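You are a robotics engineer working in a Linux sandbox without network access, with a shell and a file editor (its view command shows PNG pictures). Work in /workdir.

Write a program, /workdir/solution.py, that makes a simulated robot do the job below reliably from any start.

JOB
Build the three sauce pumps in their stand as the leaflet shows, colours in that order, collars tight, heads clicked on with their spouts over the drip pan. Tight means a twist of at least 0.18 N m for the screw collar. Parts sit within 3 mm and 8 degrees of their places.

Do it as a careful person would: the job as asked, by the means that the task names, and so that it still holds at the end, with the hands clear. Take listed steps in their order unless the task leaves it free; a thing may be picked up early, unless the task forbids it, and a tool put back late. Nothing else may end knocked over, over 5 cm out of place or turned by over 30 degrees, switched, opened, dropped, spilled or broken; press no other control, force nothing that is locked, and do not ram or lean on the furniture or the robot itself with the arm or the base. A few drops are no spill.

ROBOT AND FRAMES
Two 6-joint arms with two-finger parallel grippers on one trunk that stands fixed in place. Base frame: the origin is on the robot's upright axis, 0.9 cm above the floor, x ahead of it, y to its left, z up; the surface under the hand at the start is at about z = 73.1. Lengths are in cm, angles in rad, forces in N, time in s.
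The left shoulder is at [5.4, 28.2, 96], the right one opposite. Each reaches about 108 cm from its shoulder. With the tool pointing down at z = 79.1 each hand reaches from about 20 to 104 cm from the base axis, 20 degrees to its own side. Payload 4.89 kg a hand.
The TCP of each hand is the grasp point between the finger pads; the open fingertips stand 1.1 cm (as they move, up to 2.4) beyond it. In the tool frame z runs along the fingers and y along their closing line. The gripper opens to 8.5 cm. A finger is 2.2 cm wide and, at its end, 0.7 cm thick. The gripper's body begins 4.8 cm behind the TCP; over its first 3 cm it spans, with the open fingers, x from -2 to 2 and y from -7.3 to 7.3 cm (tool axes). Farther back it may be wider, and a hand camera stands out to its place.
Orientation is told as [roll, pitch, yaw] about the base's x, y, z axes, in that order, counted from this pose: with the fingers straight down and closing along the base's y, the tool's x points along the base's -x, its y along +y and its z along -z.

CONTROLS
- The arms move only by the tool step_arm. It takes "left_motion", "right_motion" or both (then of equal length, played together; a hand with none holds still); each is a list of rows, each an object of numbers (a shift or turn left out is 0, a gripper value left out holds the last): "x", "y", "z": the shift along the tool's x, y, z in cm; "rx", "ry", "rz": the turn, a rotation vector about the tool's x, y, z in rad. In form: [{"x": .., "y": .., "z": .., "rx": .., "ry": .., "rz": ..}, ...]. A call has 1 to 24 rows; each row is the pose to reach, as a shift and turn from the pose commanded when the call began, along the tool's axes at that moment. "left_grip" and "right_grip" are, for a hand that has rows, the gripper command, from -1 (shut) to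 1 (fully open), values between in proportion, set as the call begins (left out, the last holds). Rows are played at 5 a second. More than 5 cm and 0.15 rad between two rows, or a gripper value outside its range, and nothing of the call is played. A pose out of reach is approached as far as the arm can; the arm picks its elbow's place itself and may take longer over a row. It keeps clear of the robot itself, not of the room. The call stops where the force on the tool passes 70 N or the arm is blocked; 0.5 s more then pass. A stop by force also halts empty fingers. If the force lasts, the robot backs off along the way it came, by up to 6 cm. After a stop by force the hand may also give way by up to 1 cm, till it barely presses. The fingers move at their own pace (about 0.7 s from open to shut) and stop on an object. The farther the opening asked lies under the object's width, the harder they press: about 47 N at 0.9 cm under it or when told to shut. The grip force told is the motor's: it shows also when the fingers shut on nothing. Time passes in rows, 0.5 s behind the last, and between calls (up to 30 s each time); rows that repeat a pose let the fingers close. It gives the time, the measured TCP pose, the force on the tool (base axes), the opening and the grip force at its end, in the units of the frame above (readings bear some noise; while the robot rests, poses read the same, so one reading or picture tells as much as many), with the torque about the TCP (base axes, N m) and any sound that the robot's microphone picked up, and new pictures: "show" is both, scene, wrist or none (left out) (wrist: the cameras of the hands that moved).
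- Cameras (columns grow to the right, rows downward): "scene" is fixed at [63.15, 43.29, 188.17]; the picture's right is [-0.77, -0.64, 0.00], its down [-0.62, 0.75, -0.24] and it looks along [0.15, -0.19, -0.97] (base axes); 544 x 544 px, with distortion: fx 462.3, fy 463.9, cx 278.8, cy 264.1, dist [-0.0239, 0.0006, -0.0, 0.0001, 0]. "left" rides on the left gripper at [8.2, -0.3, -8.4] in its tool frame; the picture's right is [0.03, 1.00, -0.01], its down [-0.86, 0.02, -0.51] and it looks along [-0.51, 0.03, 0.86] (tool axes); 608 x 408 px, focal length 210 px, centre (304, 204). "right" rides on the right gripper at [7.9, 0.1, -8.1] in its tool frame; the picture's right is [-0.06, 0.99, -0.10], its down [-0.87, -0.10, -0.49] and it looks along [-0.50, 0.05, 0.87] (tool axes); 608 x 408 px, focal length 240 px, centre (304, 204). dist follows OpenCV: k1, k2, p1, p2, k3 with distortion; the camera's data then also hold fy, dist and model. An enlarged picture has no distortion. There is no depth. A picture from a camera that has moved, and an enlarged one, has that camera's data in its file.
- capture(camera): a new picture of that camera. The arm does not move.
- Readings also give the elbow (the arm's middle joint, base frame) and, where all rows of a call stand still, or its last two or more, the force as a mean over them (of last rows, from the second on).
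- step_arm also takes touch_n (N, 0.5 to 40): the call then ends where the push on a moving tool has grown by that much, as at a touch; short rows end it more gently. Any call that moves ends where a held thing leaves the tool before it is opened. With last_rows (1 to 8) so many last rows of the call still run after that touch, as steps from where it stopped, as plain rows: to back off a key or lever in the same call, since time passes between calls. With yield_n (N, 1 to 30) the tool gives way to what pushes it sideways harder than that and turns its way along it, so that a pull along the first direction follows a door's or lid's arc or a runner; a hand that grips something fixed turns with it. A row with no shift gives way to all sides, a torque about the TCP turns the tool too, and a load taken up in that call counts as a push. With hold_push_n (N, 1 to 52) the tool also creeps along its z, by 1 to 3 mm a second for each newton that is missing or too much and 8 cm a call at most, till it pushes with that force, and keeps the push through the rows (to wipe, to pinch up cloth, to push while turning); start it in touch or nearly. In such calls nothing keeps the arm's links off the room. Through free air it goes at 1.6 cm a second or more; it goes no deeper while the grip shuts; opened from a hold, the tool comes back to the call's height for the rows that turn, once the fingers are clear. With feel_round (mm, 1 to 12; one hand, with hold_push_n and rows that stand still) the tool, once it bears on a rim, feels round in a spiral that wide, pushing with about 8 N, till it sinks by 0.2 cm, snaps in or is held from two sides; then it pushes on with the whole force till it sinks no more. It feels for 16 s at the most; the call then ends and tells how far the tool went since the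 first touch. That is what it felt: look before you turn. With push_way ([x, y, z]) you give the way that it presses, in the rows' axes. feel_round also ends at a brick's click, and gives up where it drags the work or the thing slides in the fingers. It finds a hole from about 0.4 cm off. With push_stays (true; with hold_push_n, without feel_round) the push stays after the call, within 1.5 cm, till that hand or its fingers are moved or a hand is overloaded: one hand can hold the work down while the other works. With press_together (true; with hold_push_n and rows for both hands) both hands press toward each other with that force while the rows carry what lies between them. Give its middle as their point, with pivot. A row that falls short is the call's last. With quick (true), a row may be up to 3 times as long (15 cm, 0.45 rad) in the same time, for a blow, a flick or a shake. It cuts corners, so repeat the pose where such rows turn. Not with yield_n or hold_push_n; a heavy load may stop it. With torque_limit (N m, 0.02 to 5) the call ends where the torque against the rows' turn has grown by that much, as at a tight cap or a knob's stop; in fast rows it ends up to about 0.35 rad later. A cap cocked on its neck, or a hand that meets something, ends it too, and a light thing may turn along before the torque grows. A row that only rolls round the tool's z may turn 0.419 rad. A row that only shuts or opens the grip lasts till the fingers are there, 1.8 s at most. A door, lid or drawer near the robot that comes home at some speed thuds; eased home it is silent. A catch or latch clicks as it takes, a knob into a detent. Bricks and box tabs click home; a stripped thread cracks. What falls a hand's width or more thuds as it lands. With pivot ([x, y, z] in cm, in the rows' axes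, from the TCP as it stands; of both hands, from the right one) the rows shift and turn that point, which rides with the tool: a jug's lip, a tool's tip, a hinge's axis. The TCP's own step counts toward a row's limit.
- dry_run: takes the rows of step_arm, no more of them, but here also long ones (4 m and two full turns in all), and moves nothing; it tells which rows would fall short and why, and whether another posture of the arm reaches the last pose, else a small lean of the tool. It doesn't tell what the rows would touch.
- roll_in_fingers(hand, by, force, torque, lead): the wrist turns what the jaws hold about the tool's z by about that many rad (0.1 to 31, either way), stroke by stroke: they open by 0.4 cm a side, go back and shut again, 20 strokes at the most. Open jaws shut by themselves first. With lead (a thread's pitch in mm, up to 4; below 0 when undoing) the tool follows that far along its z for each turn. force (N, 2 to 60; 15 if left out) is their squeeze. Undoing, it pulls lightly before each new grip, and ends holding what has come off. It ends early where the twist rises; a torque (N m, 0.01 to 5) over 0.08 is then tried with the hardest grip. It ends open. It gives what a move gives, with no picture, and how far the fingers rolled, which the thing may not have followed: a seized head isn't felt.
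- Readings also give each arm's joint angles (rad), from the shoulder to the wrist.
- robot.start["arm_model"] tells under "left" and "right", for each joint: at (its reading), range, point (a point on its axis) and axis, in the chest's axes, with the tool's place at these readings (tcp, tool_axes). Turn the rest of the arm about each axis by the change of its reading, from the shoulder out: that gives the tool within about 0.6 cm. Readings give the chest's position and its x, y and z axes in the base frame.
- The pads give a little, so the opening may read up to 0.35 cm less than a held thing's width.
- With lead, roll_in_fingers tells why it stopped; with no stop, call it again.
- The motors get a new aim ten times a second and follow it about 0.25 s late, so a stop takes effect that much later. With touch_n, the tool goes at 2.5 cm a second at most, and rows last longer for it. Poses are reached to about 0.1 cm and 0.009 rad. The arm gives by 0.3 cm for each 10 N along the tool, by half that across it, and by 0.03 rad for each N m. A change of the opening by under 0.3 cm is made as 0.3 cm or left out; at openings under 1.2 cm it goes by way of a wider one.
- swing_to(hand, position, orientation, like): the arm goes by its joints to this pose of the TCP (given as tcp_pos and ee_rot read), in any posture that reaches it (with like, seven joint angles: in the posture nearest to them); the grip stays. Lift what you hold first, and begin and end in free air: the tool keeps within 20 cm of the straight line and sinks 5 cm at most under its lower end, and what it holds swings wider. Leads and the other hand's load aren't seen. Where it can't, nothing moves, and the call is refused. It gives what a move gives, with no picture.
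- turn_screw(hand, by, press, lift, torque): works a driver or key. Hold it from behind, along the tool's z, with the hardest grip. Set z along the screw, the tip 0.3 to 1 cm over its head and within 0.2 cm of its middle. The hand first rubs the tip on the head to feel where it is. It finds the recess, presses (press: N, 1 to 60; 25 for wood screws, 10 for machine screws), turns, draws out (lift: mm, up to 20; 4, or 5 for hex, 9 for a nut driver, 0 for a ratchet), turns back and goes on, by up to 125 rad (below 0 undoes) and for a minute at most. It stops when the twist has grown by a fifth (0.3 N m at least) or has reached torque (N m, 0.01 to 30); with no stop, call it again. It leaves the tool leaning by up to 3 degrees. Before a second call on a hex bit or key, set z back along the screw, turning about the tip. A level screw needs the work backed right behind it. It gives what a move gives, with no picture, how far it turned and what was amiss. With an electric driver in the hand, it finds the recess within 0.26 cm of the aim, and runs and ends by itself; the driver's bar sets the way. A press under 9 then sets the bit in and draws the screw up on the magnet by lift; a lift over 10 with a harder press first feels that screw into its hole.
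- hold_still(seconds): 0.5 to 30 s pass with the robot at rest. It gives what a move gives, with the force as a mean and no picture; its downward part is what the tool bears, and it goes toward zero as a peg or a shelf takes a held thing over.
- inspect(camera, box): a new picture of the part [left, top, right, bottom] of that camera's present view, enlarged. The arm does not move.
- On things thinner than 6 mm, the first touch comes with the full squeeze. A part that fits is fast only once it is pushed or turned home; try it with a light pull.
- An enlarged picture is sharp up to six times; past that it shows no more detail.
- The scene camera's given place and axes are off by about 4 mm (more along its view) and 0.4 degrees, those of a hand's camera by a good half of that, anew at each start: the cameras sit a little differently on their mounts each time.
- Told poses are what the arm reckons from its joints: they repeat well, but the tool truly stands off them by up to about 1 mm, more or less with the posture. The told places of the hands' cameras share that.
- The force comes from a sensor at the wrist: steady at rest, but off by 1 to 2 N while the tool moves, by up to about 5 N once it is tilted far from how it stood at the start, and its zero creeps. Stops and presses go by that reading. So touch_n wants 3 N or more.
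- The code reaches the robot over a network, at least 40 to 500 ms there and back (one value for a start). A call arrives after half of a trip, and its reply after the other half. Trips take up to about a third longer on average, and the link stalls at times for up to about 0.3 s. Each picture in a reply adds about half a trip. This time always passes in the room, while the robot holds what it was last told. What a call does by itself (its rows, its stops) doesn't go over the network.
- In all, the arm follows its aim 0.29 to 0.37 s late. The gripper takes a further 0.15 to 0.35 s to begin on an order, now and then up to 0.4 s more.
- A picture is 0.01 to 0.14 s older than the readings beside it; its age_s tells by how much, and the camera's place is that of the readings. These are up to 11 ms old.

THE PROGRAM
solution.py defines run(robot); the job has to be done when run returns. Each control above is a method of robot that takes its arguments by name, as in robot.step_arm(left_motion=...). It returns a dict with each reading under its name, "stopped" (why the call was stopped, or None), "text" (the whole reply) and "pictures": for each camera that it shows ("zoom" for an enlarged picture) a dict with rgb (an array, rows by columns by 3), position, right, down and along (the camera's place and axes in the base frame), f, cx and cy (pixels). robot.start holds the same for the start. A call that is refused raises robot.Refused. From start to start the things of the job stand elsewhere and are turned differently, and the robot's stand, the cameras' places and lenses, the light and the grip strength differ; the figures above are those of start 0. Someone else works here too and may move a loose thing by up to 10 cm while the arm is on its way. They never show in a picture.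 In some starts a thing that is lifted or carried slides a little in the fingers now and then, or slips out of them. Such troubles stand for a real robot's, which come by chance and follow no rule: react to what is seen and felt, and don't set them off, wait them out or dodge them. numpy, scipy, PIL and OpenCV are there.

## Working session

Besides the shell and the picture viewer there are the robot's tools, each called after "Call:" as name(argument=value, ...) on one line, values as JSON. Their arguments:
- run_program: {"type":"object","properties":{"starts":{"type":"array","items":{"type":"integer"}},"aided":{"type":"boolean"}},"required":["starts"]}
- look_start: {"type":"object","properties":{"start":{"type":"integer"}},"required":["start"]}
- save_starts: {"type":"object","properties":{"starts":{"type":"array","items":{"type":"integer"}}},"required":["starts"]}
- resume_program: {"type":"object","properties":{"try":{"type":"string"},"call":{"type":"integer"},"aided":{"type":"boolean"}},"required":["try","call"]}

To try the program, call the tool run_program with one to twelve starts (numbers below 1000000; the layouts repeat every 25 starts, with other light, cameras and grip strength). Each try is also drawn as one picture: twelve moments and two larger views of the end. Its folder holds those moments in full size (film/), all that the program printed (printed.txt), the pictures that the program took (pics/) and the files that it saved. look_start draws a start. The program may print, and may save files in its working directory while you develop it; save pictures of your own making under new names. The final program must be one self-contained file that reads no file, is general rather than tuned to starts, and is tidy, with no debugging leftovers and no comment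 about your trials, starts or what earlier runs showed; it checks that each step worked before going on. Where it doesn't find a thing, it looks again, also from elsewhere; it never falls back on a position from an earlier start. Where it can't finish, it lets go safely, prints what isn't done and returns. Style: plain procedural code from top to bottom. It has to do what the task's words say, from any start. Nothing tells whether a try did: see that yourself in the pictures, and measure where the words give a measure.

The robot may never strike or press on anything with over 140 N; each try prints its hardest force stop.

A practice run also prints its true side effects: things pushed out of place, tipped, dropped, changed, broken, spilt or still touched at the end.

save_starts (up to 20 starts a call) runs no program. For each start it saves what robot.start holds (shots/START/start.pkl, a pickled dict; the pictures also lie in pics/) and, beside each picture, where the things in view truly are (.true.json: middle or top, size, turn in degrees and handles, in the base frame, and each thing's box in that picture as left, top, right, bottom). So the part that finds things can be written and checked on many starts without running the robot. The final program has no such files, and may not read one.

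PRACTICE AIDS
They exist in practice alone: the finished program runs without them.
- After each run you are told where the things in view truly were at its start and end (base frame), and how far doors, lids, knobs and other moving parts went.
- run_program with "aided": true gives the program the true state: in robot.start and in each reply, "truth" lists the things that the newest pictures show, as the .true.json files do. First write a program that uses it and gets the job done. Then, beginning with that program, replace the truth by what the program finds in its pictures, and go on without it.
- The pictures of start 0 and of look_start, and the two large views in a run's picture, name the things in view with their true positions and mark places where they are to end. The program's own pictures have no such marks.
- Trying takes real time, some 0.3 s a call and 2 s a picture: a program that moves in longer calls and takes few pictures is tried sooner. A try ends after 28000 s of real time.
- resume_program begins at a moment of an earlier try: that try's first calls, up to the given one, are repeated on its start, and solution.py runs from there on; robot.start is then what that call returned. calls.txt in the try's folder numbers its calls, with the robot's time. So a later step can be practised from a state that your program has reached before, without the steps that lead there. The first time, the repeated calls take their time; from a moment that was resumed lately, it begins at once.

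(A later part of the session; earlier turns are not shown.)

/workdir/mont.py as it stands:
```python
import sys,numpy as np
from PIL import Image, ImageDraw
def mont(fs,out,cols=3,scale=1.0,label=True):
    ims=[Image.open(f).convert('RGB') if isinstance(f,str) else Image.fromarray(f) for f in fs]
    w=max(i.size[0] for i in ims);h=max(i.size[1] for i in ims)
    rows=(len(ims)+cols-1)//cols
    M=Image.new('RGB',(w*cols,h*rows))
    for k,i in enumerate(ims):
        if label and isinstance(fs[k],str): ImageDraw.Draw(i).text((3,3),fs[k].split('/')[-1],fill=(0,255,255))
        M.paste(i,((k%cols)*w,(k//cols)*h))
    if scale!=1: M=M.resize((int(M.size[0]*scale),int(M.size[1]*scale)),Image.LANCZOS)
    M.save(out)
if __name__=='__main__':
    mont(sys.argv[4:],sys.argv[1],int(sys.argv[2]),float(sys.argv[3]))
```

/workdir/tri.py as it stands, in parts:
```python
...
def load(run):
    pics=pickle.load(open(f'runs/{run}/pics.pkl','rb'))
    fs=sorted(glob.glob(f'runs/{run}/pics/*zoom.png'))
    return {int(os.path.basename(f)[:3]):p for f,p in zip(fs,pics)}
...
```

View /workdir/tmp/a.png

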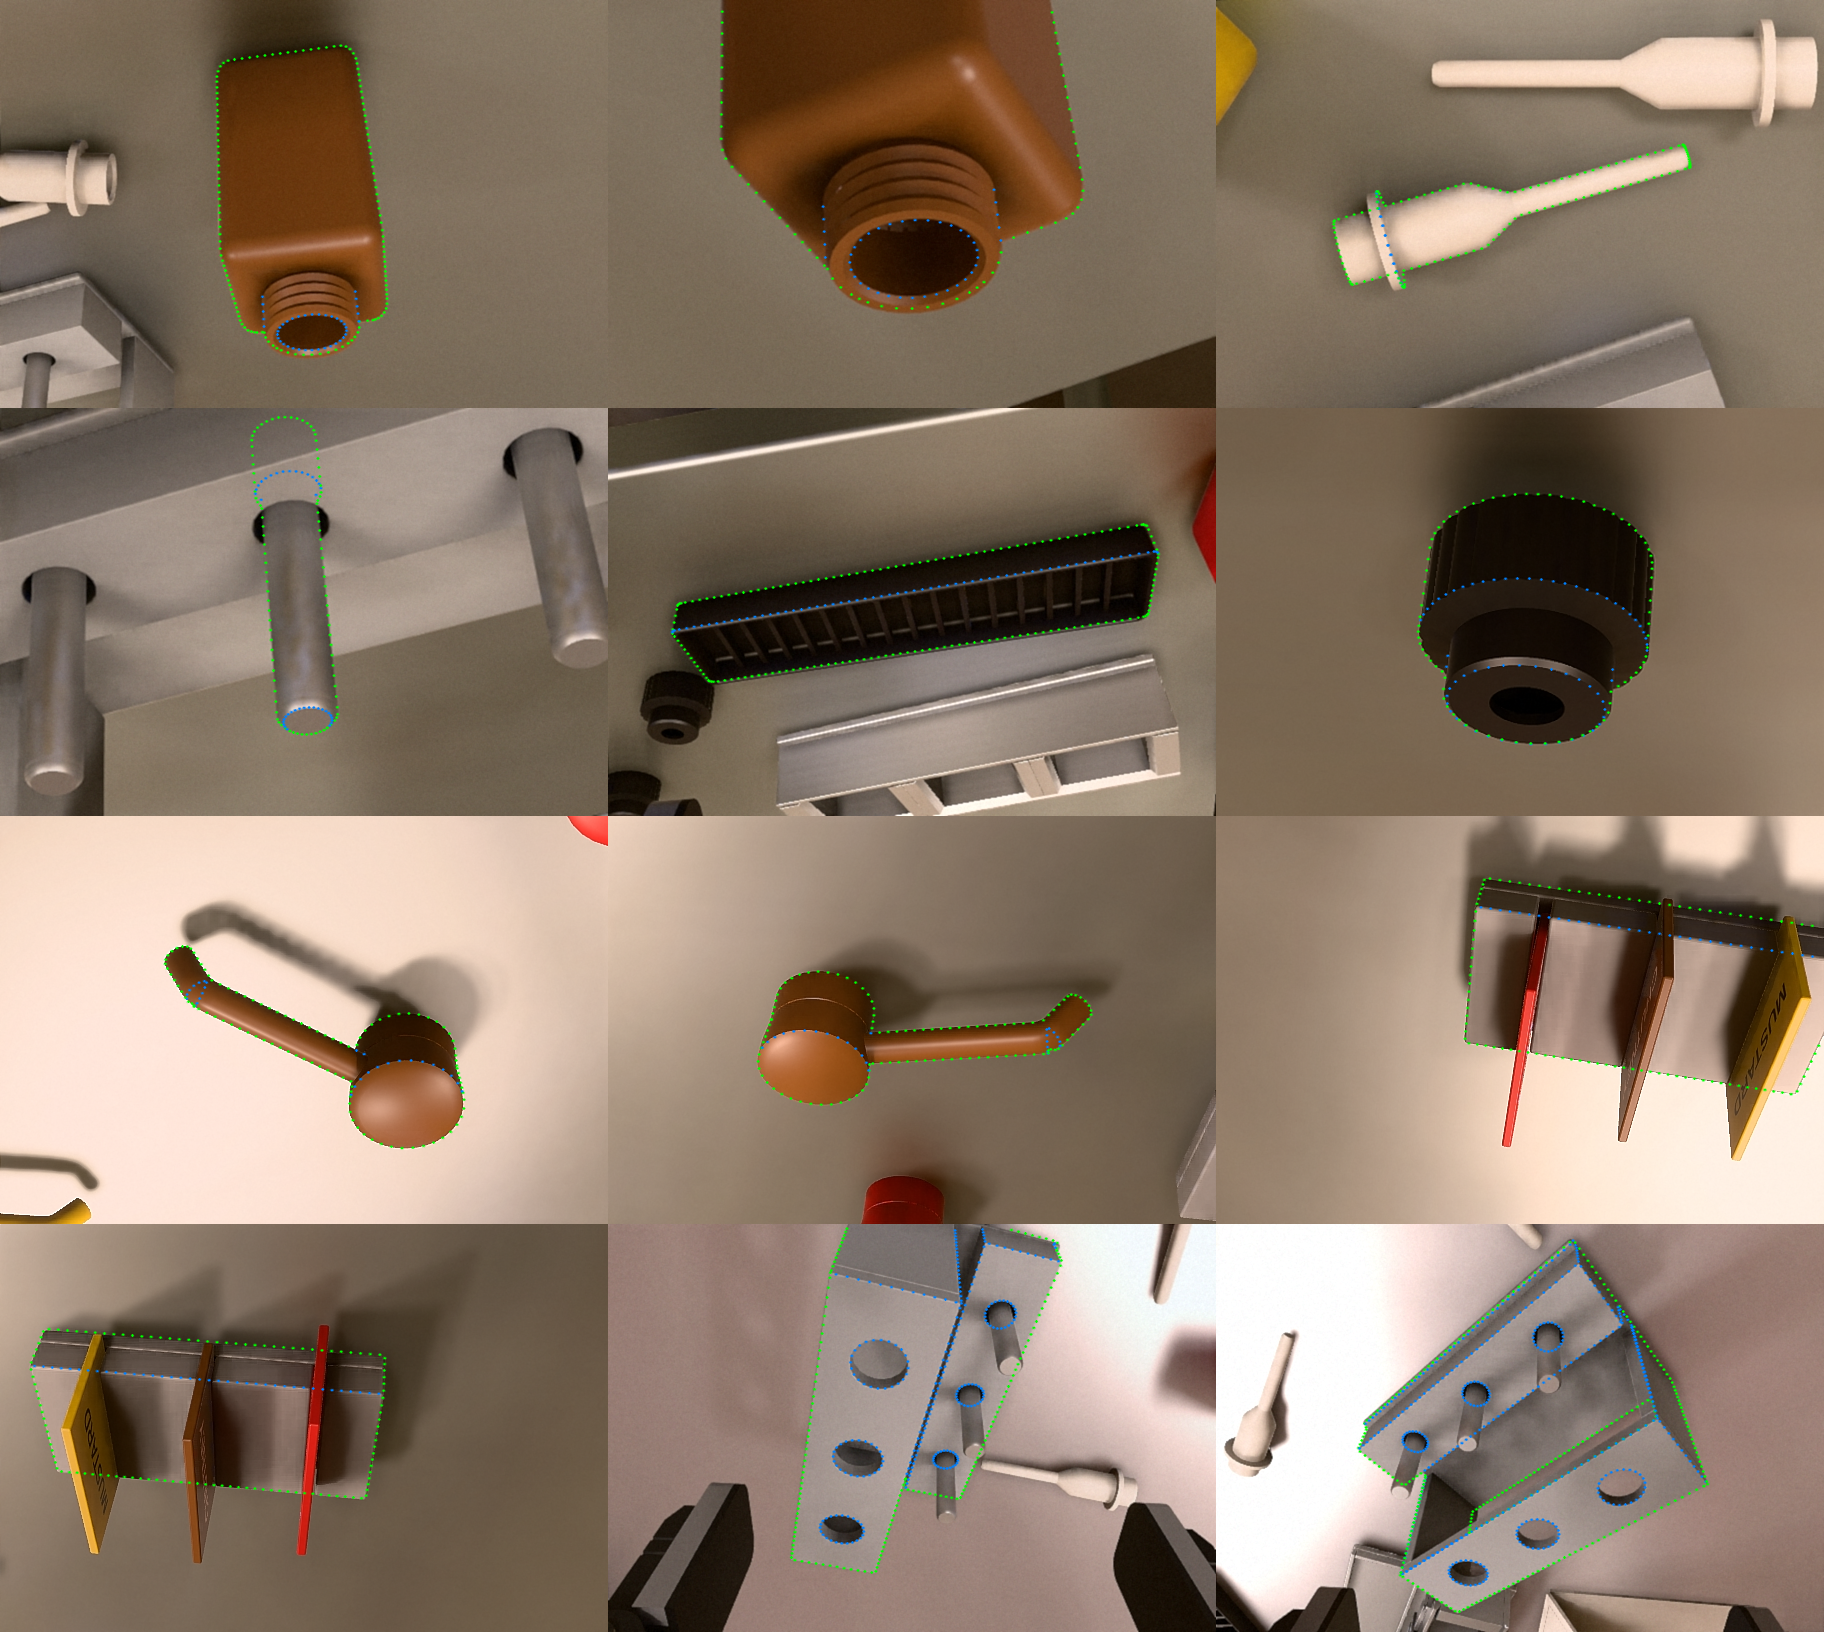

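```bash
cd /workdir && ls && ls src runs tmp | head -120
```

```text
devmodels.py
m1.py
m2.py
m3.py
m4.py
mont.py
pics
runs
shots
solution.py
src
start0
tmp
tri.py
runs:
002_start1
003_start4
004_start4
005_start4
006_start12
006_start6
006_start8
007_start6

src:
10_frames.py
20_solids.py
x1.py
x2.py
x3.py
x4.py
x_base.py

tmp:
a.png
b.png
c.png
m0.png
m1.png
standfit.pkl
```

```bash
cd /workdir && cat src/10_frames.py src/20_solids.py
```

```text
# ----------------------------------------------------------------------------
# Frames
# ----------------------------------------------------------------------------

def turned(vector):
    """The rotation matrix of a rotation vector."""
    return cv2.Rodrigues(np.asarray(vector, float).reshape(3, 1))[0]


def turn_of(pose):
    """The rotation vector of a pose or a rotation matrix."""
    return Rotation.from_matrix(pose[:3, :3]).as_rotvec()


def frame(axes, place):
    pose = np.eye(4)
    pose[:3, :3], pose[:3, 3] = axes, place
    return pose


def shift(x=0.0, y=0.0, z=0.0):
    return frame(np.eye(3), (x, y, z))


def spin(x=0.0, y=0.0, z=0.0):
    return frame(turned((x, y, z)), (0, 0, 0))


def inverse(pose):
    return frame(pose[:3, :3].T, -pose[:3, :3].T @ pose[:3, 3])


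def apply(pose, points):
    return np.asarray(points, float) @ pose[:3, :3].T + pose[:3, 3]


def yaw_of(pose):
    return math.atan2(pose[1, 0], pose[0, 0])


def length(vector):
    return float(np.linalg.norm(vector))


def unit(vectors):
    return vectors / (np.linalg.norm(vectors, axis=-1, keepdims=True) + 1e-12)


def wrapped(angle):
    return (angle + math.pi) % math.tau - math.pi


# ----------------------------------------------------------------------------
# Shapes: convex solids, with points along their edges
# ----------------------------------------------------------------------------

def box(x0, x1, y0, y1, z0, z1):
    return [(x, y, z) for x in (x0, x1) for y in (y0, y1) for z in (z0, z1)]


def ring(radius, z, x=0.0, y=0.0, sides=32):
    angles = np.arange(sides + 1) * math.tau / sides
    return [(x + radius * math.cos(a), y + radius * math.sin(a), z) for a in angles]


def lathe(*profile):
    """The corners of a round solid with this profile of (radius, z)."""
    return [point for radius, z in profile for point in ring(radius, z)]


def rounded(half_x, half_y, radius, *profile):
    """The corners of a box with rounded sides and this profile of (inset, z)."""
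    return [(sx * (half_x - radius + (radius - inset) * math.cos(a)),
             sy * (half_y - radius + (radius - inset) * math.sin(a)), z)
            for inset, z in profile for sx in (-1, 1) for sy in (-1, 1)
            for a in np.linspace(0, math.pi / 2, 5)]


def rod(start, end, radius):
    """The corners of a round bar that lies in the plane x = 0."""
    across = np.cross(unit(np.subtract(end, start)), (1.0, 0.0, 0.0))
    return [np.add(tip, (x, 0, 0)) + y * across
            for tip in (start, end) for x, y, _ in ring(radius, 0, sides=16)]


def planes_of(corners):
    return np.unique(ConvexHull(corners).equations.round(6), axis=0)


def depth_outside(planes, points):
    """How far points lie outside a convex solid at least; negative inside."""
    return (points @ planes[:, :3].T + planes[:, 3]).max(axis=1)


def make_shape(solids, marks=(), spacing=0.25):
    """Sample the edges of solids, and lines (points, face normal) drawn on them."""
    planes = [planes_of(corners) for corners in solids]
    edges = [(a, b, normal, normal, True, -1)
             for line, normal in marks for a, b in zip(line, line[1:])]
    for owner, corners in enumerate(solids):
        hull = ConvexHull(corners)
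        for face, neighbours in enumerate(hull.neighbors):
            for corner, other in enumerate(neighbours):
                one, two = hull.equations[face, :3], hull.equations[other, :3]
                if other > face and one @ two < 0.99999:
                    a, b = hull.points[np.delete(hull.simplices[face], corner)]
                    edges.append((a, b, one, two, one @ two < 0.7, owner))
    rows = []
    for a, b, one, two, sharp, owner in edges:
        way = np.subtract(b, a)
        count = max(1, round(length(way) / spacing))
        rows += [(*(a + way * (k + 0.5) / count), *unit(way), *one, *two,
                  sharp, length(way) / count, owner) for k in range(count)]
    rows = np.array(rows)
    for owner, solid in enumerate(planes):
        buried = depth_outside(solid, rows[:, :3]) < 0.004
        rows = rows[~buried | (rows[:, 14] == owner) | (rows[:, 14] < 0)]
    return {"planes": planes, "corners": np.concatenate(solids),
            "at": rows[:, 0:3], "way": rows[:, 3:6], "one": rows[:, 6:9], "two": rows[:, 9:12],
            "sharp": rows[:, 12] > 0, "span": rows[:, 13]}


def crossings(solids, points, eye):
    """Which sight lines pass through a solid before their point, and which behind it."""
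    before = np.zeros(len(points), bool)
    behind = np.zeros(len(points), bool)
    for planes in solids:
        here = points @ planes[:, :3].T + planes[:, 3]
        change = here - (planes[:, :3] @ eye + planes[:, 3])
        part = here / np.where(np.abs(change) < 1e-9, 1e-9, change)
        enter = np.where(change > -1e-9, part, -np.inf).max(axis=1)
        leave = np.where(change <= -1e-9, part, np.inf).min(axis=1)
        before |= (enter < leave) & (leave > 0) & (enter < 1)
        behind |= (enter < leave) & (leave <= 0)
    return before, behind


def outline(shape, eye):
    """The edge points of a shape that are seen from eye, in the shape's own frame."""
    sight = eye - shape["at"]
    one = (shape["one"] * sight).sum(axis=1) > 0
    two = (shape["two"] * sight).sum(axis=1) > 0
    index = np.flatnonzero((one != two) | (one & shape["sharp"]))
    out = unit(shape["one"][index] + shape["two"][index])
    hidden, backed = crossings(shape["planes"], shape["at"][index] + 0.01 * out, eye)
    seen = {"at": shape["at"][index], "way": shape["way"][index], "span": shape["span"][index],
            "out": out, "rim": (one != two)[index] & ~backed}
    return {key: value[~hidden] for key, value in seen.items()}
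```

```bash
cd /workdir && cat devmodels.py; cat src/x_base.py src/x4.py
```

```text
# parametric models for measuring
import math,numpy as np,cv2
from scipy.spatial import ConvexHull,cKDTree
from scipy.spatial.transform import Rotation
exec(open('src/10_frames.py').read()); exec(open('src/20_solids.py').read())
UP=np.array([0,0,1.])
def stand(p):
    L=12.5;H=p['H'];yf,yb=p['yf'],p['yb'];t=p['t'];w=p['w'];zc=p['zc'];z0=p['z0']
    S=[box(-L,L,-7.6,7.6,0,z0)]
    for yo,d in((yf,1),(yb,-1)):
        S.append([(x,yo+d*a,z) for x in(-L,L) for a,z in((0,z0),(0,H),(t,H),(w,zc),(w,z0))])
    pw=p['pw'];ch=p['ch'];pi=p['pi']
    for s in(-1,1):
        S.append([(s*x,y,z) for y in(yf+w,yb-w) for x,z in((pw,z0),(pw,zc),(pw+ch,H),(pi-pw-ch,H),(pi-pw,zc),(pi-pw,z0))])
        S.append([(s*x,y,z) for y in(yf+w,yb-w) for x,z in((pi+pw,z0),(pi+pw,zc),(pi+pw+ch,H),(L,H),(L,z0))])
        S.append(box(s*p['tx'],s*L,p['ty0'],p['ty1'],z0,p['tz']))
    S.append(box(-L,L,-7.6,p['ty0'],z0,p['tz']));S.append(box(-L,L,p['ty1'],p['ty2'],z0,p['tz']))
    for c in(-pi,0,pi):
        S.append(box(c-p['g0'],c+p['g0'],p['gy'],yf,z0,p['lz']))
        for s in(-1,1):
            S.append(box(c+s*p['g0'],c+s*p['g1'],p['gy'],yf,z0,p['gz']))
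            S.append([(c+s*x,y,z) for x in(p['l0'],p['g1']) for y,z in((p['gy'],z0),(p['gy'],p['gz']-0.5),(p['ly']+0.05,p['gz']),(p['ly'],p['gz']),(p['ly'],z0))])
    return make_shape(S,[([(x,yf+w,H),(x,yb-w,H)],UP) for x in(-pi/2,pi/2)],0.3)
P_stand=dict(H=5.0,yf=0.1,yb=6.9,t=0.3,w=0.6,zc=4.3,z0=0.6,pw=2.8,ch=0.3,pi=8.0,tx=12.2,ty0=-7.3,ty1=-1.7,ty2=-1.4,tz=1.4,g0=3.1,g1=3.4,gy=-0.3,lz=2.6,gz=4.15,l0=2.6,ly=-0.55)
def bottle(p):
    r=p['r'];H=p['H'];rb=p['rb']
    prof=[(rb*(1-math.sin(a))*.98,rb*(1-math.cos(a))) for a in np.linspace(0,math.pi/2,4)]+[(r*(1-math.sin(a))*.98,H-r*(1-math.cos(a))) for a in np.linspace(0,math.pi/2,5)]
    return make_shape([rounded(p['a'],p['a'],r,*prof),lathe((p['n'],H),(p['n'],p['T']-0.1),(p['n']-0.1,p['T']))],[(ring(p['i'],p['T']),UP)],0.3)
P_bottle=dict(a=2.7,r=0.6,rb=0.55,H=9.3,n=1.55,T=11.1,i=1.2)
def barrel(p):
    return make_shape([lathe((p['rt'],p['z0']),(p['rt'],p['z1'])),lathe((p['rt'],p['z1']),(p['rb'],p['z2']),(p['rb'],p['z3'])),lathe((p['rf'],p['z3']),(p['rf'],p['z4'])),lathe((p['rn'],p['z4']),(p['rn'],11.1))],[(ring(p['i'],11.1),UP)])
P_barrel=dict(z0=0.,rt=0.4,z1=5.6,rb=1.08,z2=6.9,z3=9.6,rf=1.57,z4=9.9,rn=1.05,i=0.78)
def plunger(p):
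    return make_shape([lathe((0.72,0),(0.72,1.6)),lathe((p['r'],1.6),(p['r'],p['T']-p['c']),(p['rt'],p['T']))])
P_plunger=dict(r=0.58,T=7.5,c=0.15,rt=0.47)
def collar(p):
    return make_shape([lathe((p['r'],0),(p['r'],p['z1']),(p['r2'],p['z2'])),lathe((p['r2'],p['z2']),(p['r2'],p['T']-0.1),(p['r2']-0.1,p['T']))],[(ring(p['i'],p['T']),UP)])
P_collar=dict(r=2.08,z1=1.8,r2=1.42,z2=2.05,T=3.1,i=0.65)
def head(p):
    return make_shape([lathe((p['r0'],0),(p['r0'],p['z1'])),lathe((p['r0'],p['z1']),(p['r1'],p['z2']),(p['r1']*.6,2.7-.36*(2.7-p['z2'])),(0.1,2.7)),rod((0,-1,p['s0']),(0,p['y1'],p['s1']),p['rs']),rod((0,p['y1'],p['s1']),(0,p['y2'],p['s2']),p['rs2'])])
P_head=dict(r0=1.5,z1=1.2,r1=1.6,z2=2.5,s0=1.8,y1=-6.4,s1=1.6,y2=-7.45,s2=0.6,rs=0.42,rs2=0.38)
def pan(p):
    a,b,H=p['a'],p['b'],p['H']
    return make_shape([rounded(a,b,p['r'],(p['c'],0),(0,p['c']),(0,H))],[],0.4)
P_pan=dict(a=11.95,b=2.65,H=2.0,r=0.5,c=0.2)
def plate(p): return make_shape([box(-p['a'],p['a'],-p['b'],p['b'],0,p['H'])])
P_plate=dict(a=3.,b=0.15,H=4.2)
def rack(p):
    L=p['L'];H=p['H'];z0=p['z0']
    S=[box(-L,L,p['y0'],p['y5'],0,z0),box(-L,L,p['y1'],p['y2'],z0,p['h']),box(-L,L,p['y3'],p['y4'],H-p['t'],H)]+[box(s*L,s*(L-p['w']),p['y3'],p['y4'],z0,H-p['t']) for s in(-1,1)]
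    return make_shape(S,[(ring(p['r0'],p['h'],k*p['pi'],0,24),UP) for k in(-1,0,1)]+[(ring(p['r1'],H,k*p['pi'],p['yh'],24),UP) for k in(-1,0,1)],0.4)
P_rack=dict(L=8.4,H=10.4,z0=0.5,y0=-2.2,y5=7.5,y1=-1.9,y2=1.9,h=3.0,y3=3.4,y4=7.5,t=0.5,w=0.5,r0=0.82,r1=1.15,pi=5.5,yh=5.45)
def block(p):
    a=p['a'];S=[box(-a,a,-p['L'],p['L'],0,p['z0'])];g=p['g'];pi=p['pi']
    for y0,y1 in((-p['L'],-pi-g),(-pi+g,-g),(g,pi-g),(pi+g,p['L'])): S.append(box(-a,a,y0,y1,p['z0'],p['H']))
    return make_shape(S,[],0.3)
P_block=dict(a=2.2,L=5.2,z0=0.6,g=0.2,pi=3.5,H=1.9)

def cam(pic): return frame(np.stack([pic['right'],pic['down'],pic['along']],1),pic['position'])
def prep(pic):
    if 'gx' not in pic:
        im=cv2.GaussianBlur(pic['rgb'].astype(np.float32),(0,0),1.0)
        pic['gx']=cv2.Sobel(im,cv2.CV_32F,1,0,ksize=3)/8;pic['gy']=cv2.Sobel(im,cv2.CV_32F,0,1,ksize=3)/8
def proj(pic,X): return X[:,:2]/X[:,2:]*pic['f']+[pic['cx']-.5,pic['cy']-.5]
def view(pic,shape,pose,s,corr):
    M=inverse(cam(pic)@corr)@pose
    o=outline(shape,inverse(M)[:3,3]/s)
    X=apply(M,o['at']*s);uv=proj(pic,X);t=proj(pic,X+0.01*o['way']@M[:3,:3].T)-uv
    o['len']=np.linalg.norm(t,axis=1)*100*o['span'];t=unit(t)
    o.update(X=X,uv=uv,n=np.stack([-t[:,1],t[:,0]],1));h,w=pic['rgb'].shape[:2]
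    k=(uv[:,0]>4)&(uv[:,0]<w-5)&(uv[:,1]>4)&(uv[:,1]<h-5)
    return {a:b[k] for a,b in o.items()},M
def edges(pic,o,R,K=4):
    prep(pic);d=np.arange(-R,R+1.)
    m=(o['uv'][:,None]+d[None,:,None]*o['n'][:,None]).astype(np.float32)
    gx=cv2.remap(pic['gx'],m,None,cv2.INTER_LINEAR);gy=cv2.remap(pic['gy'],m,None,cv2.INTER_LINEAR)
    nx,ny=o['n'][:,0,None,None],o['n'][:,1,None,None]
    g=np.linalg.norm(gx*nx+gy*ny,axis=2);gt=np.linalg.norm(gy*nx-gx*ny,axis=2)
    a,b,c=g[:,:-2],g[:,1:-1],g[:,2:]
    pk=(b>a)&(b>=c)&(b>2*gt[:,1:-1])
    pos=d[1:-1]+np.where(pk,0.5*(a-c)/np.minimum(a-2*b+c,-1e-6),0)
    return pos,np.where(pk,b*b/(b*b+36),0)
def fitmodel(pics,build,p,pose,s,corr,free,sig_pose,sig_s,sig_cam,sigs=(0.25,0.15,0.08,0.05,0.03,0.02,0.02),rim_only=False,sp=0.3):
    p=dict(p)
    for sg in sigs:
        shape=build(p);alts=[]
        for k in free:
            q=dict(p);q[k]+=0.01;a=build(q);alts.append((a,cKDTree(np.c_[a['at'],np.abs(a['way'])*.3,unit(a['one']+a['two'])*.3])))
        Js=[];Ds=[];Ws=[];Ls=[]
        for pic in pics:
            o,M=view(pic,shape,pose,s,corr)
            if rim_only: o={a:b[o['rim']] for a,b in o.items()}
            if len(o['X'])<3: continue
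            px=o['X'][:,2]/pic['f']
            pos,st=edges(pic,o,40)
            X=o['X'];n=o['n'];a=np.c_[n,-(n*X[:,:2]).sum(1)/X[:,2]];ao=a@M[:3,:3];P=o['at']*s
            cols=[]
            for al,tr in alts:
                i=tr.query(np.c_[o['at'],np.abs(o['way'])*.3,o['out']*.3])[1];dd=al['at'][i]-o['at'];dd-=(dd*o['way']).sum(1,keepdims=True)*o['way']
                dd[np.linalg.norm(dd,axis=1)>0.03]=0
                cols.append((ao*dd).sum(1)*100*s)
            Js.append(np.column_stack([ao,np.cross(P,ao),(ao*P).sum(1),-a,-np.cross(X,a)]+cols));Ds.append(pos*px[:,None]);Ws.append(st);Ls.append(np.minimum(o['len'],10)/10)
        J,D,W,Ln=map(np.concatenate,(Js,Ds,Ws,Ls))
        pr=1/(np.r_[sig_pose,sig_s,sig_cam,[sp]*len(free)]+1e-7)**2;x=np.zeros(J.shape[1])
        for it in range(8):
            r=D-(J@x)[:,None];w=W*np.exp(-.5*(r/sg)**2);w/=w.sum(1,keepdims=True)+0.1
            ws=w.sum(1)*Ln;t=(w*D).sum(1)*Ln
            A=(J*ws[:,None]).T@J/(3*sg)**2+np.diag(pr);x=np.linalg.solve(A,J.T@t/(3*sg)**2)
        pose=pose@frame(turned(x[3:6]),x[:3]);s*=1+x[6];corr=corr@frame(turned(x[10:13]),x[7:10])
        for k,v in zip(free,x[13:]):p[k]+=v
    print('inl',round(ws.sum()/Ln.sum(),2),'rms',round(float(np.sqrt((w*r*r).sum()/w.sum())),4),'pos',pose[:3,3].round(3),'rot',np.degrees(turn_of(pose)).round(2),'s',round(s,4),'corr',corr[:3,3].round(3),turn_of(corr).round(4))
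    if free: print({k:round(float(v),3) for k,v in p.items()})
    return p,pose,s,corr
def draw(pic,shape,pose,s,corr):
    im=pic['rgb'].copy();o,_=view(pic,shape,pose,s,corr)
    for (u,v),r in zip(o['uv'],o['rim']): cv2.circle(im,(int(round(u*16)),int(round(v*16))),12,(0,255,0) if r else (0,128,255),-1,cv2.LINE_AA,4)
    return im
import math, pickle, time
import cv2
import numpy as np
from scipy.spatial.transform import Rotation

DOWN = np.diag([-1.0, 1.0, -1.0])
UP = np.array([0.0, 0.0, 1.0])
S = {}

def rot(v): return Rotation.from_rotvec(v).as_matrix()
def rotvec(R): return Rotation.from_matrix(R).as_rotvec()
def rz(a): return rot([0,0,a])
def frame(R=np.eye(3), p=(0,0,0)):
    T=np.eye(4); T[:3,:3]=R; T[:3,3]=p; return T
def inv(T): return frame(T[:3,:3].T, -T[:3,:3].T@T[:3,3])
def note(r):
    for k,v in r.items():
        if k.startswith(('left_','right_')) or k in('clock','truth'): S[k]=v
    return r
def tool(h):
    return frame(Rotation.from_euler('xyz',S[h+'_ee_rot']).as_matrix()@DOWN, S[h+'_tcp_pos'])
def rows_to(A,B,step=4.5,turn=0.13):
    D=inv(A)@B; v=rotvec(D[:3,:3]); p=D[:3,3]
    n=max(1,math.ceil(np.linalg.norm(p)/step),math.ceil(np.linalg.norm(v)/turn))
    return [dict(zip(('x','y','z','rx','ry','rz'),map(float,np.r_[p,v]*k/n))) for k in range(1,n+1)]
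def move(robot,h,T,step=4.5,turn=0.13,grip=None,hold=0,verbose=False,**kw):
    while True:
        rows=rows_to(tool(h),T,step,turn); rows+= [rows[-1]]*hold
        a={h+'_motion':rows[:24]}
        if grip is not None: a[h+'_grip']=float(np.clip(grip/4.25-1,-1,1))
        r=note(robot.step_arm(**a,**kw))
        if len(rows)<=24 or r['stopped']: break
    E=inv(T)@tool(h)
    print('move',h,'t',r['clock'],'pos',S[h+'_tcp_pos'],'err',np.round(tool(h)[:3,3]-T[:3,3],2),np.round(rotvec(E[:3,:3]),3),'F',S[h+'_contact_force'],'M',S[h+'_ft_torque'],'w',S[h+'_grip_width'],S[h+'_finger_force'],'stopped',r['stopped'])
    extra={k:v for k,v in r.items() if not k.startswith(('left_','right_','chest')) and k not in('clock','truth','text','pictures','stopped')}
    if extra: print('   extra',extra)
    if verbose: print(r['text'])
    return r
def project(pic,P):
    Q=np.asarray(P,float)-pic['position']
    z=Q@pic['along']
    return np.stack([pic['cx']+pic['f']*(Q@pic['right'])/z, pic['cy']+pic.get('fy',pic['f'])*(Q@pic['down'])/z],-1), z
def camframe(pic): return frame(np.stack([pic['right'],pic['down'],pic['along']],1),pic['position'])
def init(robot):
    note(robot.start); S['pics']=[]
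    for h in('left','right'):
        p=robot.start['pictures'][h] if h in robot.start.get('pictures',{}) else robot.capture(camera=h)['pictures'][h]
        S[h+'cam']=inv(tool(h))@camframe(p); S[h+'f']=p['f']
    S['scene']=robot.start['pictures']['scene'] if 'scene' in robot.start.get('pictures',{}) else robot.capture(camera='scene')['pictures']['scene']
def zoom(robot,h,P,rad,tag=''):
    if h=='scene': pic=S['scene']; W,H=544,544
    else:
        C=tool(h)@S[h+'cam']; W,H=608,408
        pic=dict(position=C[:3,3],right=C[:3,0],down=C[:3,1],along=C[:3,2],f=S[h+'f'],cx=304,cy=204)
    (u,v),z=project(pic,P); r=min(pic['f']*rad/z,H/2); rw=r*W/H
    u=np.clip(u,rw,W-rw); v=np.clip(v,r,H-r)
    rep=robot.inspect(camera=h,box=[int(u-rw),int(v-r),int(u+rw),int(v+r)])
    z=rep['pictures']['zoom']; z['tag']=tag; z['hand']=h; z['truth']=rep.get('truth')
    if h!='scene': z['tool']=tool(h); z['w']=S[h+'_grip_width']
    S['pics'].append(z)
    return z
def view(robot,h,P,dist,yaw,tilt,rad,tag='',off=0.4):
    R=rz(yaw)@rot([0,-tilt,0])@DOWN
    q=S[h+'cam'][:3,3]+dist*np.array([-math.sin(off),0,math.cos(off)])
    move(robot,h,frame(R,np.asarray(P)-R@q),hold=1)
    return zoom(robot,h,P,rad,tag)
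def truth(robot,name): return [t for t in robot.start['truth'] if name in t['name']]
def save(): pickle.dump(S['pics'],open('pics.pkl','wb'))
def ik(h,T):
    sg=1 if h=='left' else -1
    d=T[:3,3]-24.2*T[:3,2]-[6,42*sg,96]; lat=-sg*13.4
    r=math.sqrt(d[0]**2+d[1]**2-lat**2); psi=math.atan2(d[1],d[0])-math.atan2(lat,r)
    M=rz(-psi)@T[:3,:3]@DOWN; a=math.asin(-M[1,2]); phi=math.atan2(M[0,2],M[2,2]); b=math.atan2(M[1,0],M[1,1])
    u,z=r-10*math.cos(phi),d[2]+10*math.sin(phi)
    q3=math.acos((u*u+z*z-42.5**2-39.2**2)/(2*42.5*39.2)); q2=math.atan2(u,z)-math.atan2(39.2*math.sin(q3),42.5+39.2*math.cos(q3))
    return np.array([-sg*psi,q2,0,q3,q2+q3-phi,math.pi/2+sg*a,sg*b])
def run(robot):
    init(robot); h='left'; C=[tool(h)]; log=open('log.txt','w')
    def go(T,tag,step=4.5,hold=0,**kw):
        rows=rows_to(C[0],T,step); rows+=[rows[-1]]*hold
        r=note(robot.step_arm(left_motion=rows,**kw)); C[0]=T.copy()
        M=tool(h)
        print('%-10s'%tag,r['clock'],np.round(M[:3,3]-T[:3,3],2),np.round(rotvec(M[:3,:3]@T[:3,:3].T)*1e3),np.round((np.array(r['left_joint angles'])-ik(h,T))*1e3)[[0,1,3,4,5,6]],r['left_contact_force'],file=log)
    T=frame(rz(1.2)@DOWN,[66,18,100]); go(T,'big'); go(T,'same'); go(T,'same',hold=4)
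    for k in range(6): T[0,3]+=.03; go(T,'x+.03')
    for k in range(6): T[1,3]+=.03; go(T,'y+.03')
    for k in range(3): T[2,3]-=.3; go(T,'z-.3')
    for k in range(3): T[2,3]-=1; go(T,'z-1 slow',.1)
    for k in range(3): T[2,3]+=1; go(T,'z+1 slow',.1)
    for k in range(3): T[2,3]-=1; go(T,'z-1 touch',.2,touch_n=5)
    for k in range(3): T[2,3]+=1; go(T,'z+1 fast')
    for k in range(3): T[2,3]-=1; T[0,3]-=.03; go(T,'z-1 x-.03',.3,hold=2)
    for k in range(3): T[0,3]-=.3; go(T,'x-.3',hold=2)
    for k in range(3): T[1,3]-=.3; go(T,'y-.3',hold=2)
    T=frame(rz(-1.2)@DOWN,[70,0,95]); go(T,'big',hold=2)
    for k in range(3): T[2,3]-=1; go(T,'z-1 slow',.1)
    for k in range(6): T[2,3]-=.1; go(T,'z-.1',.05)
    log.close()
```

View /workdir/start0/pics/000_scene.png

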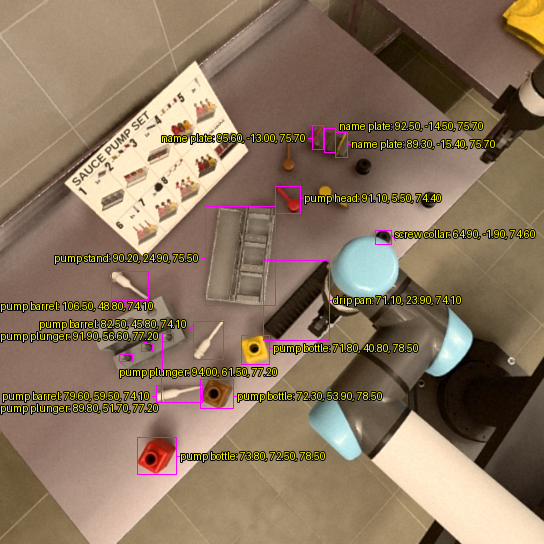

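```bash
cd /workdir && ls shots/0 shots/0/pics; python3 mont.py tmp/a.png 2 1.2 shots/0/pics/000_left.png shots/0/pics/000_right.png shots/4/pics/000_left.png shots/4/pics/000_right.png; python3 -c "
import json
t=json.load(open('shots/0/pics/000_scene.true.json'))
print(json.dumps(t)[:2500])"
```

```text
shots/0:
pics
start.pkl

shots/0/pics:
000_left.json
000_left.png
000_left.true.json
000_right.json
000_right.png
000_right.true.json
000_scene.json
000_scene.png
000_scene.true.json
{"time_s": 0.0, "things": [{"name": "pump stand", "centre": [90.2, 24.9, 75.5], "size": [24.2, 14.7, 4.8], "yaw": 123.0, "tilt": 0, "foot_top_z": [73.1, 77.9], "box": [205, 206, 275, 305]}, {"name": "pump bottle", "centre": [73.8, 72.5, 78.5], "size": [5.2, 5.2, 10.7], "yaw": 102.0, "tilt": 0, "foot_top_z": [73.1, 83.8], "box": [137, 437, 176, 474]}, {"name": "pump barrel", "centre": [106.5, 48.8, 74.1], "size": [3.0, 3.0, 10.7], "yaw": 92.0, "tilt": 84, "foot_top_z": [71.5, 76.6], "box": [111, 271, 148, 300]}, {"name": "pump plunger", "centre": [94.0, 61.5, 77.2], "size": [1.4, 1.4, 7.2], "yaw": 73.0, "tilt": 0, "foot_top_z": [73.6, 80.8], "box": [119, 354, 132, 361]}, {"name": "name plate", "centre": [95.6, -13.0, 75.7], "size": [5.8, 0.3, 4.1], "yaw": -76.0, "tilt": 0, "foot_top_z": [73.7, 77.7], "box": [312, 125, 323, 149]}, {"name": "pump bottle", "centre": [72.3, 53.9, 78.5], "size": [5.2, 5.2, 10.7], "yaw": 16.0, "tilt": 0, "foot_top_z": [73.1, 83.8], "box": [200, 379, 233, 408]}, {"name": "pump barrel", "centre": [79.6, 59.5, 74.1], "size": [3.0, 3.0, 10.7], "yaw": 140.0, "tilt": 84, "foot_top_z": [71.5, 76.6], "box": [156, 385, 202, 402]}, {"name": "pump plunger", "centre": [91.9, 56.6, 77.2], "size": [1.4, 1.4, 7.2], "yaw": 16.0, "tilt": 0, "foot_top_z": [73.6, 80.8], "box": [141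, 343, 152, 351]}, {"name": "name plate", "centre": [92.5, -14.5, 75.7], "size": [5.8, 0.3, 4.1], "yaw": -75.0, "tilt": 0, "foot_top_z": [73.7, 77.7], "box": [324, 128, 335, 152]}, {"name": "pump bottle", "centre": [71.8, 40.8, 78.5], "size": [5.2, 5.2, 10.7], "yaw": -34.0, "tilt": 0, "foot_top_z": [73.1, 83.8], "box": [241, 335, 269, 364]}, {"name": "pump barrel", "centre": [82.5, 45.8, 74.1], "size": [3.0, 3.0, 10.7], "yaw": -178.0, "tilt": 84, "foot_top_z": [71.5, 76.6], "box": [193, 321, 223, 359]}, {"name": "pump plunger", "centre": [89.8, 51.7, 77.2], "size": [1.4, 1.4, 7.2], "yaw": 37.0, "tilt": 0, "foot_top_z": [73.6, 80.8], "box": [162, 333, 173, 341]}, {"name": "name plate", "centre": [89.3, -15.4, 75.7], "size": [5.8, 0.3, 4.1], "yaw": -75.0, "tilt": 0, "foot_top_z": [73.7, 77.7], "box": [335, 132, 347, 157]}, {"name": "drip pan", "centre": [71.1, 23.9, 74.1], "size": [23.1, 5.1, 1.9], "yaw": -93.0, "tilt": 0, "foot_top_z": [73.1, 75.0], "box": [263, 260, 329, 340]}, {"name": "screw collar", "centre": [64.9, -1.9, 74.6], "size": [4.1, 4.1, 3.0], "yaw": -111.0, "tilt": 0, "foot_top_z": [73.1, 76.1], "box": [375, 230, 391, 244]}, {"name": "pump head", "centre": [
```

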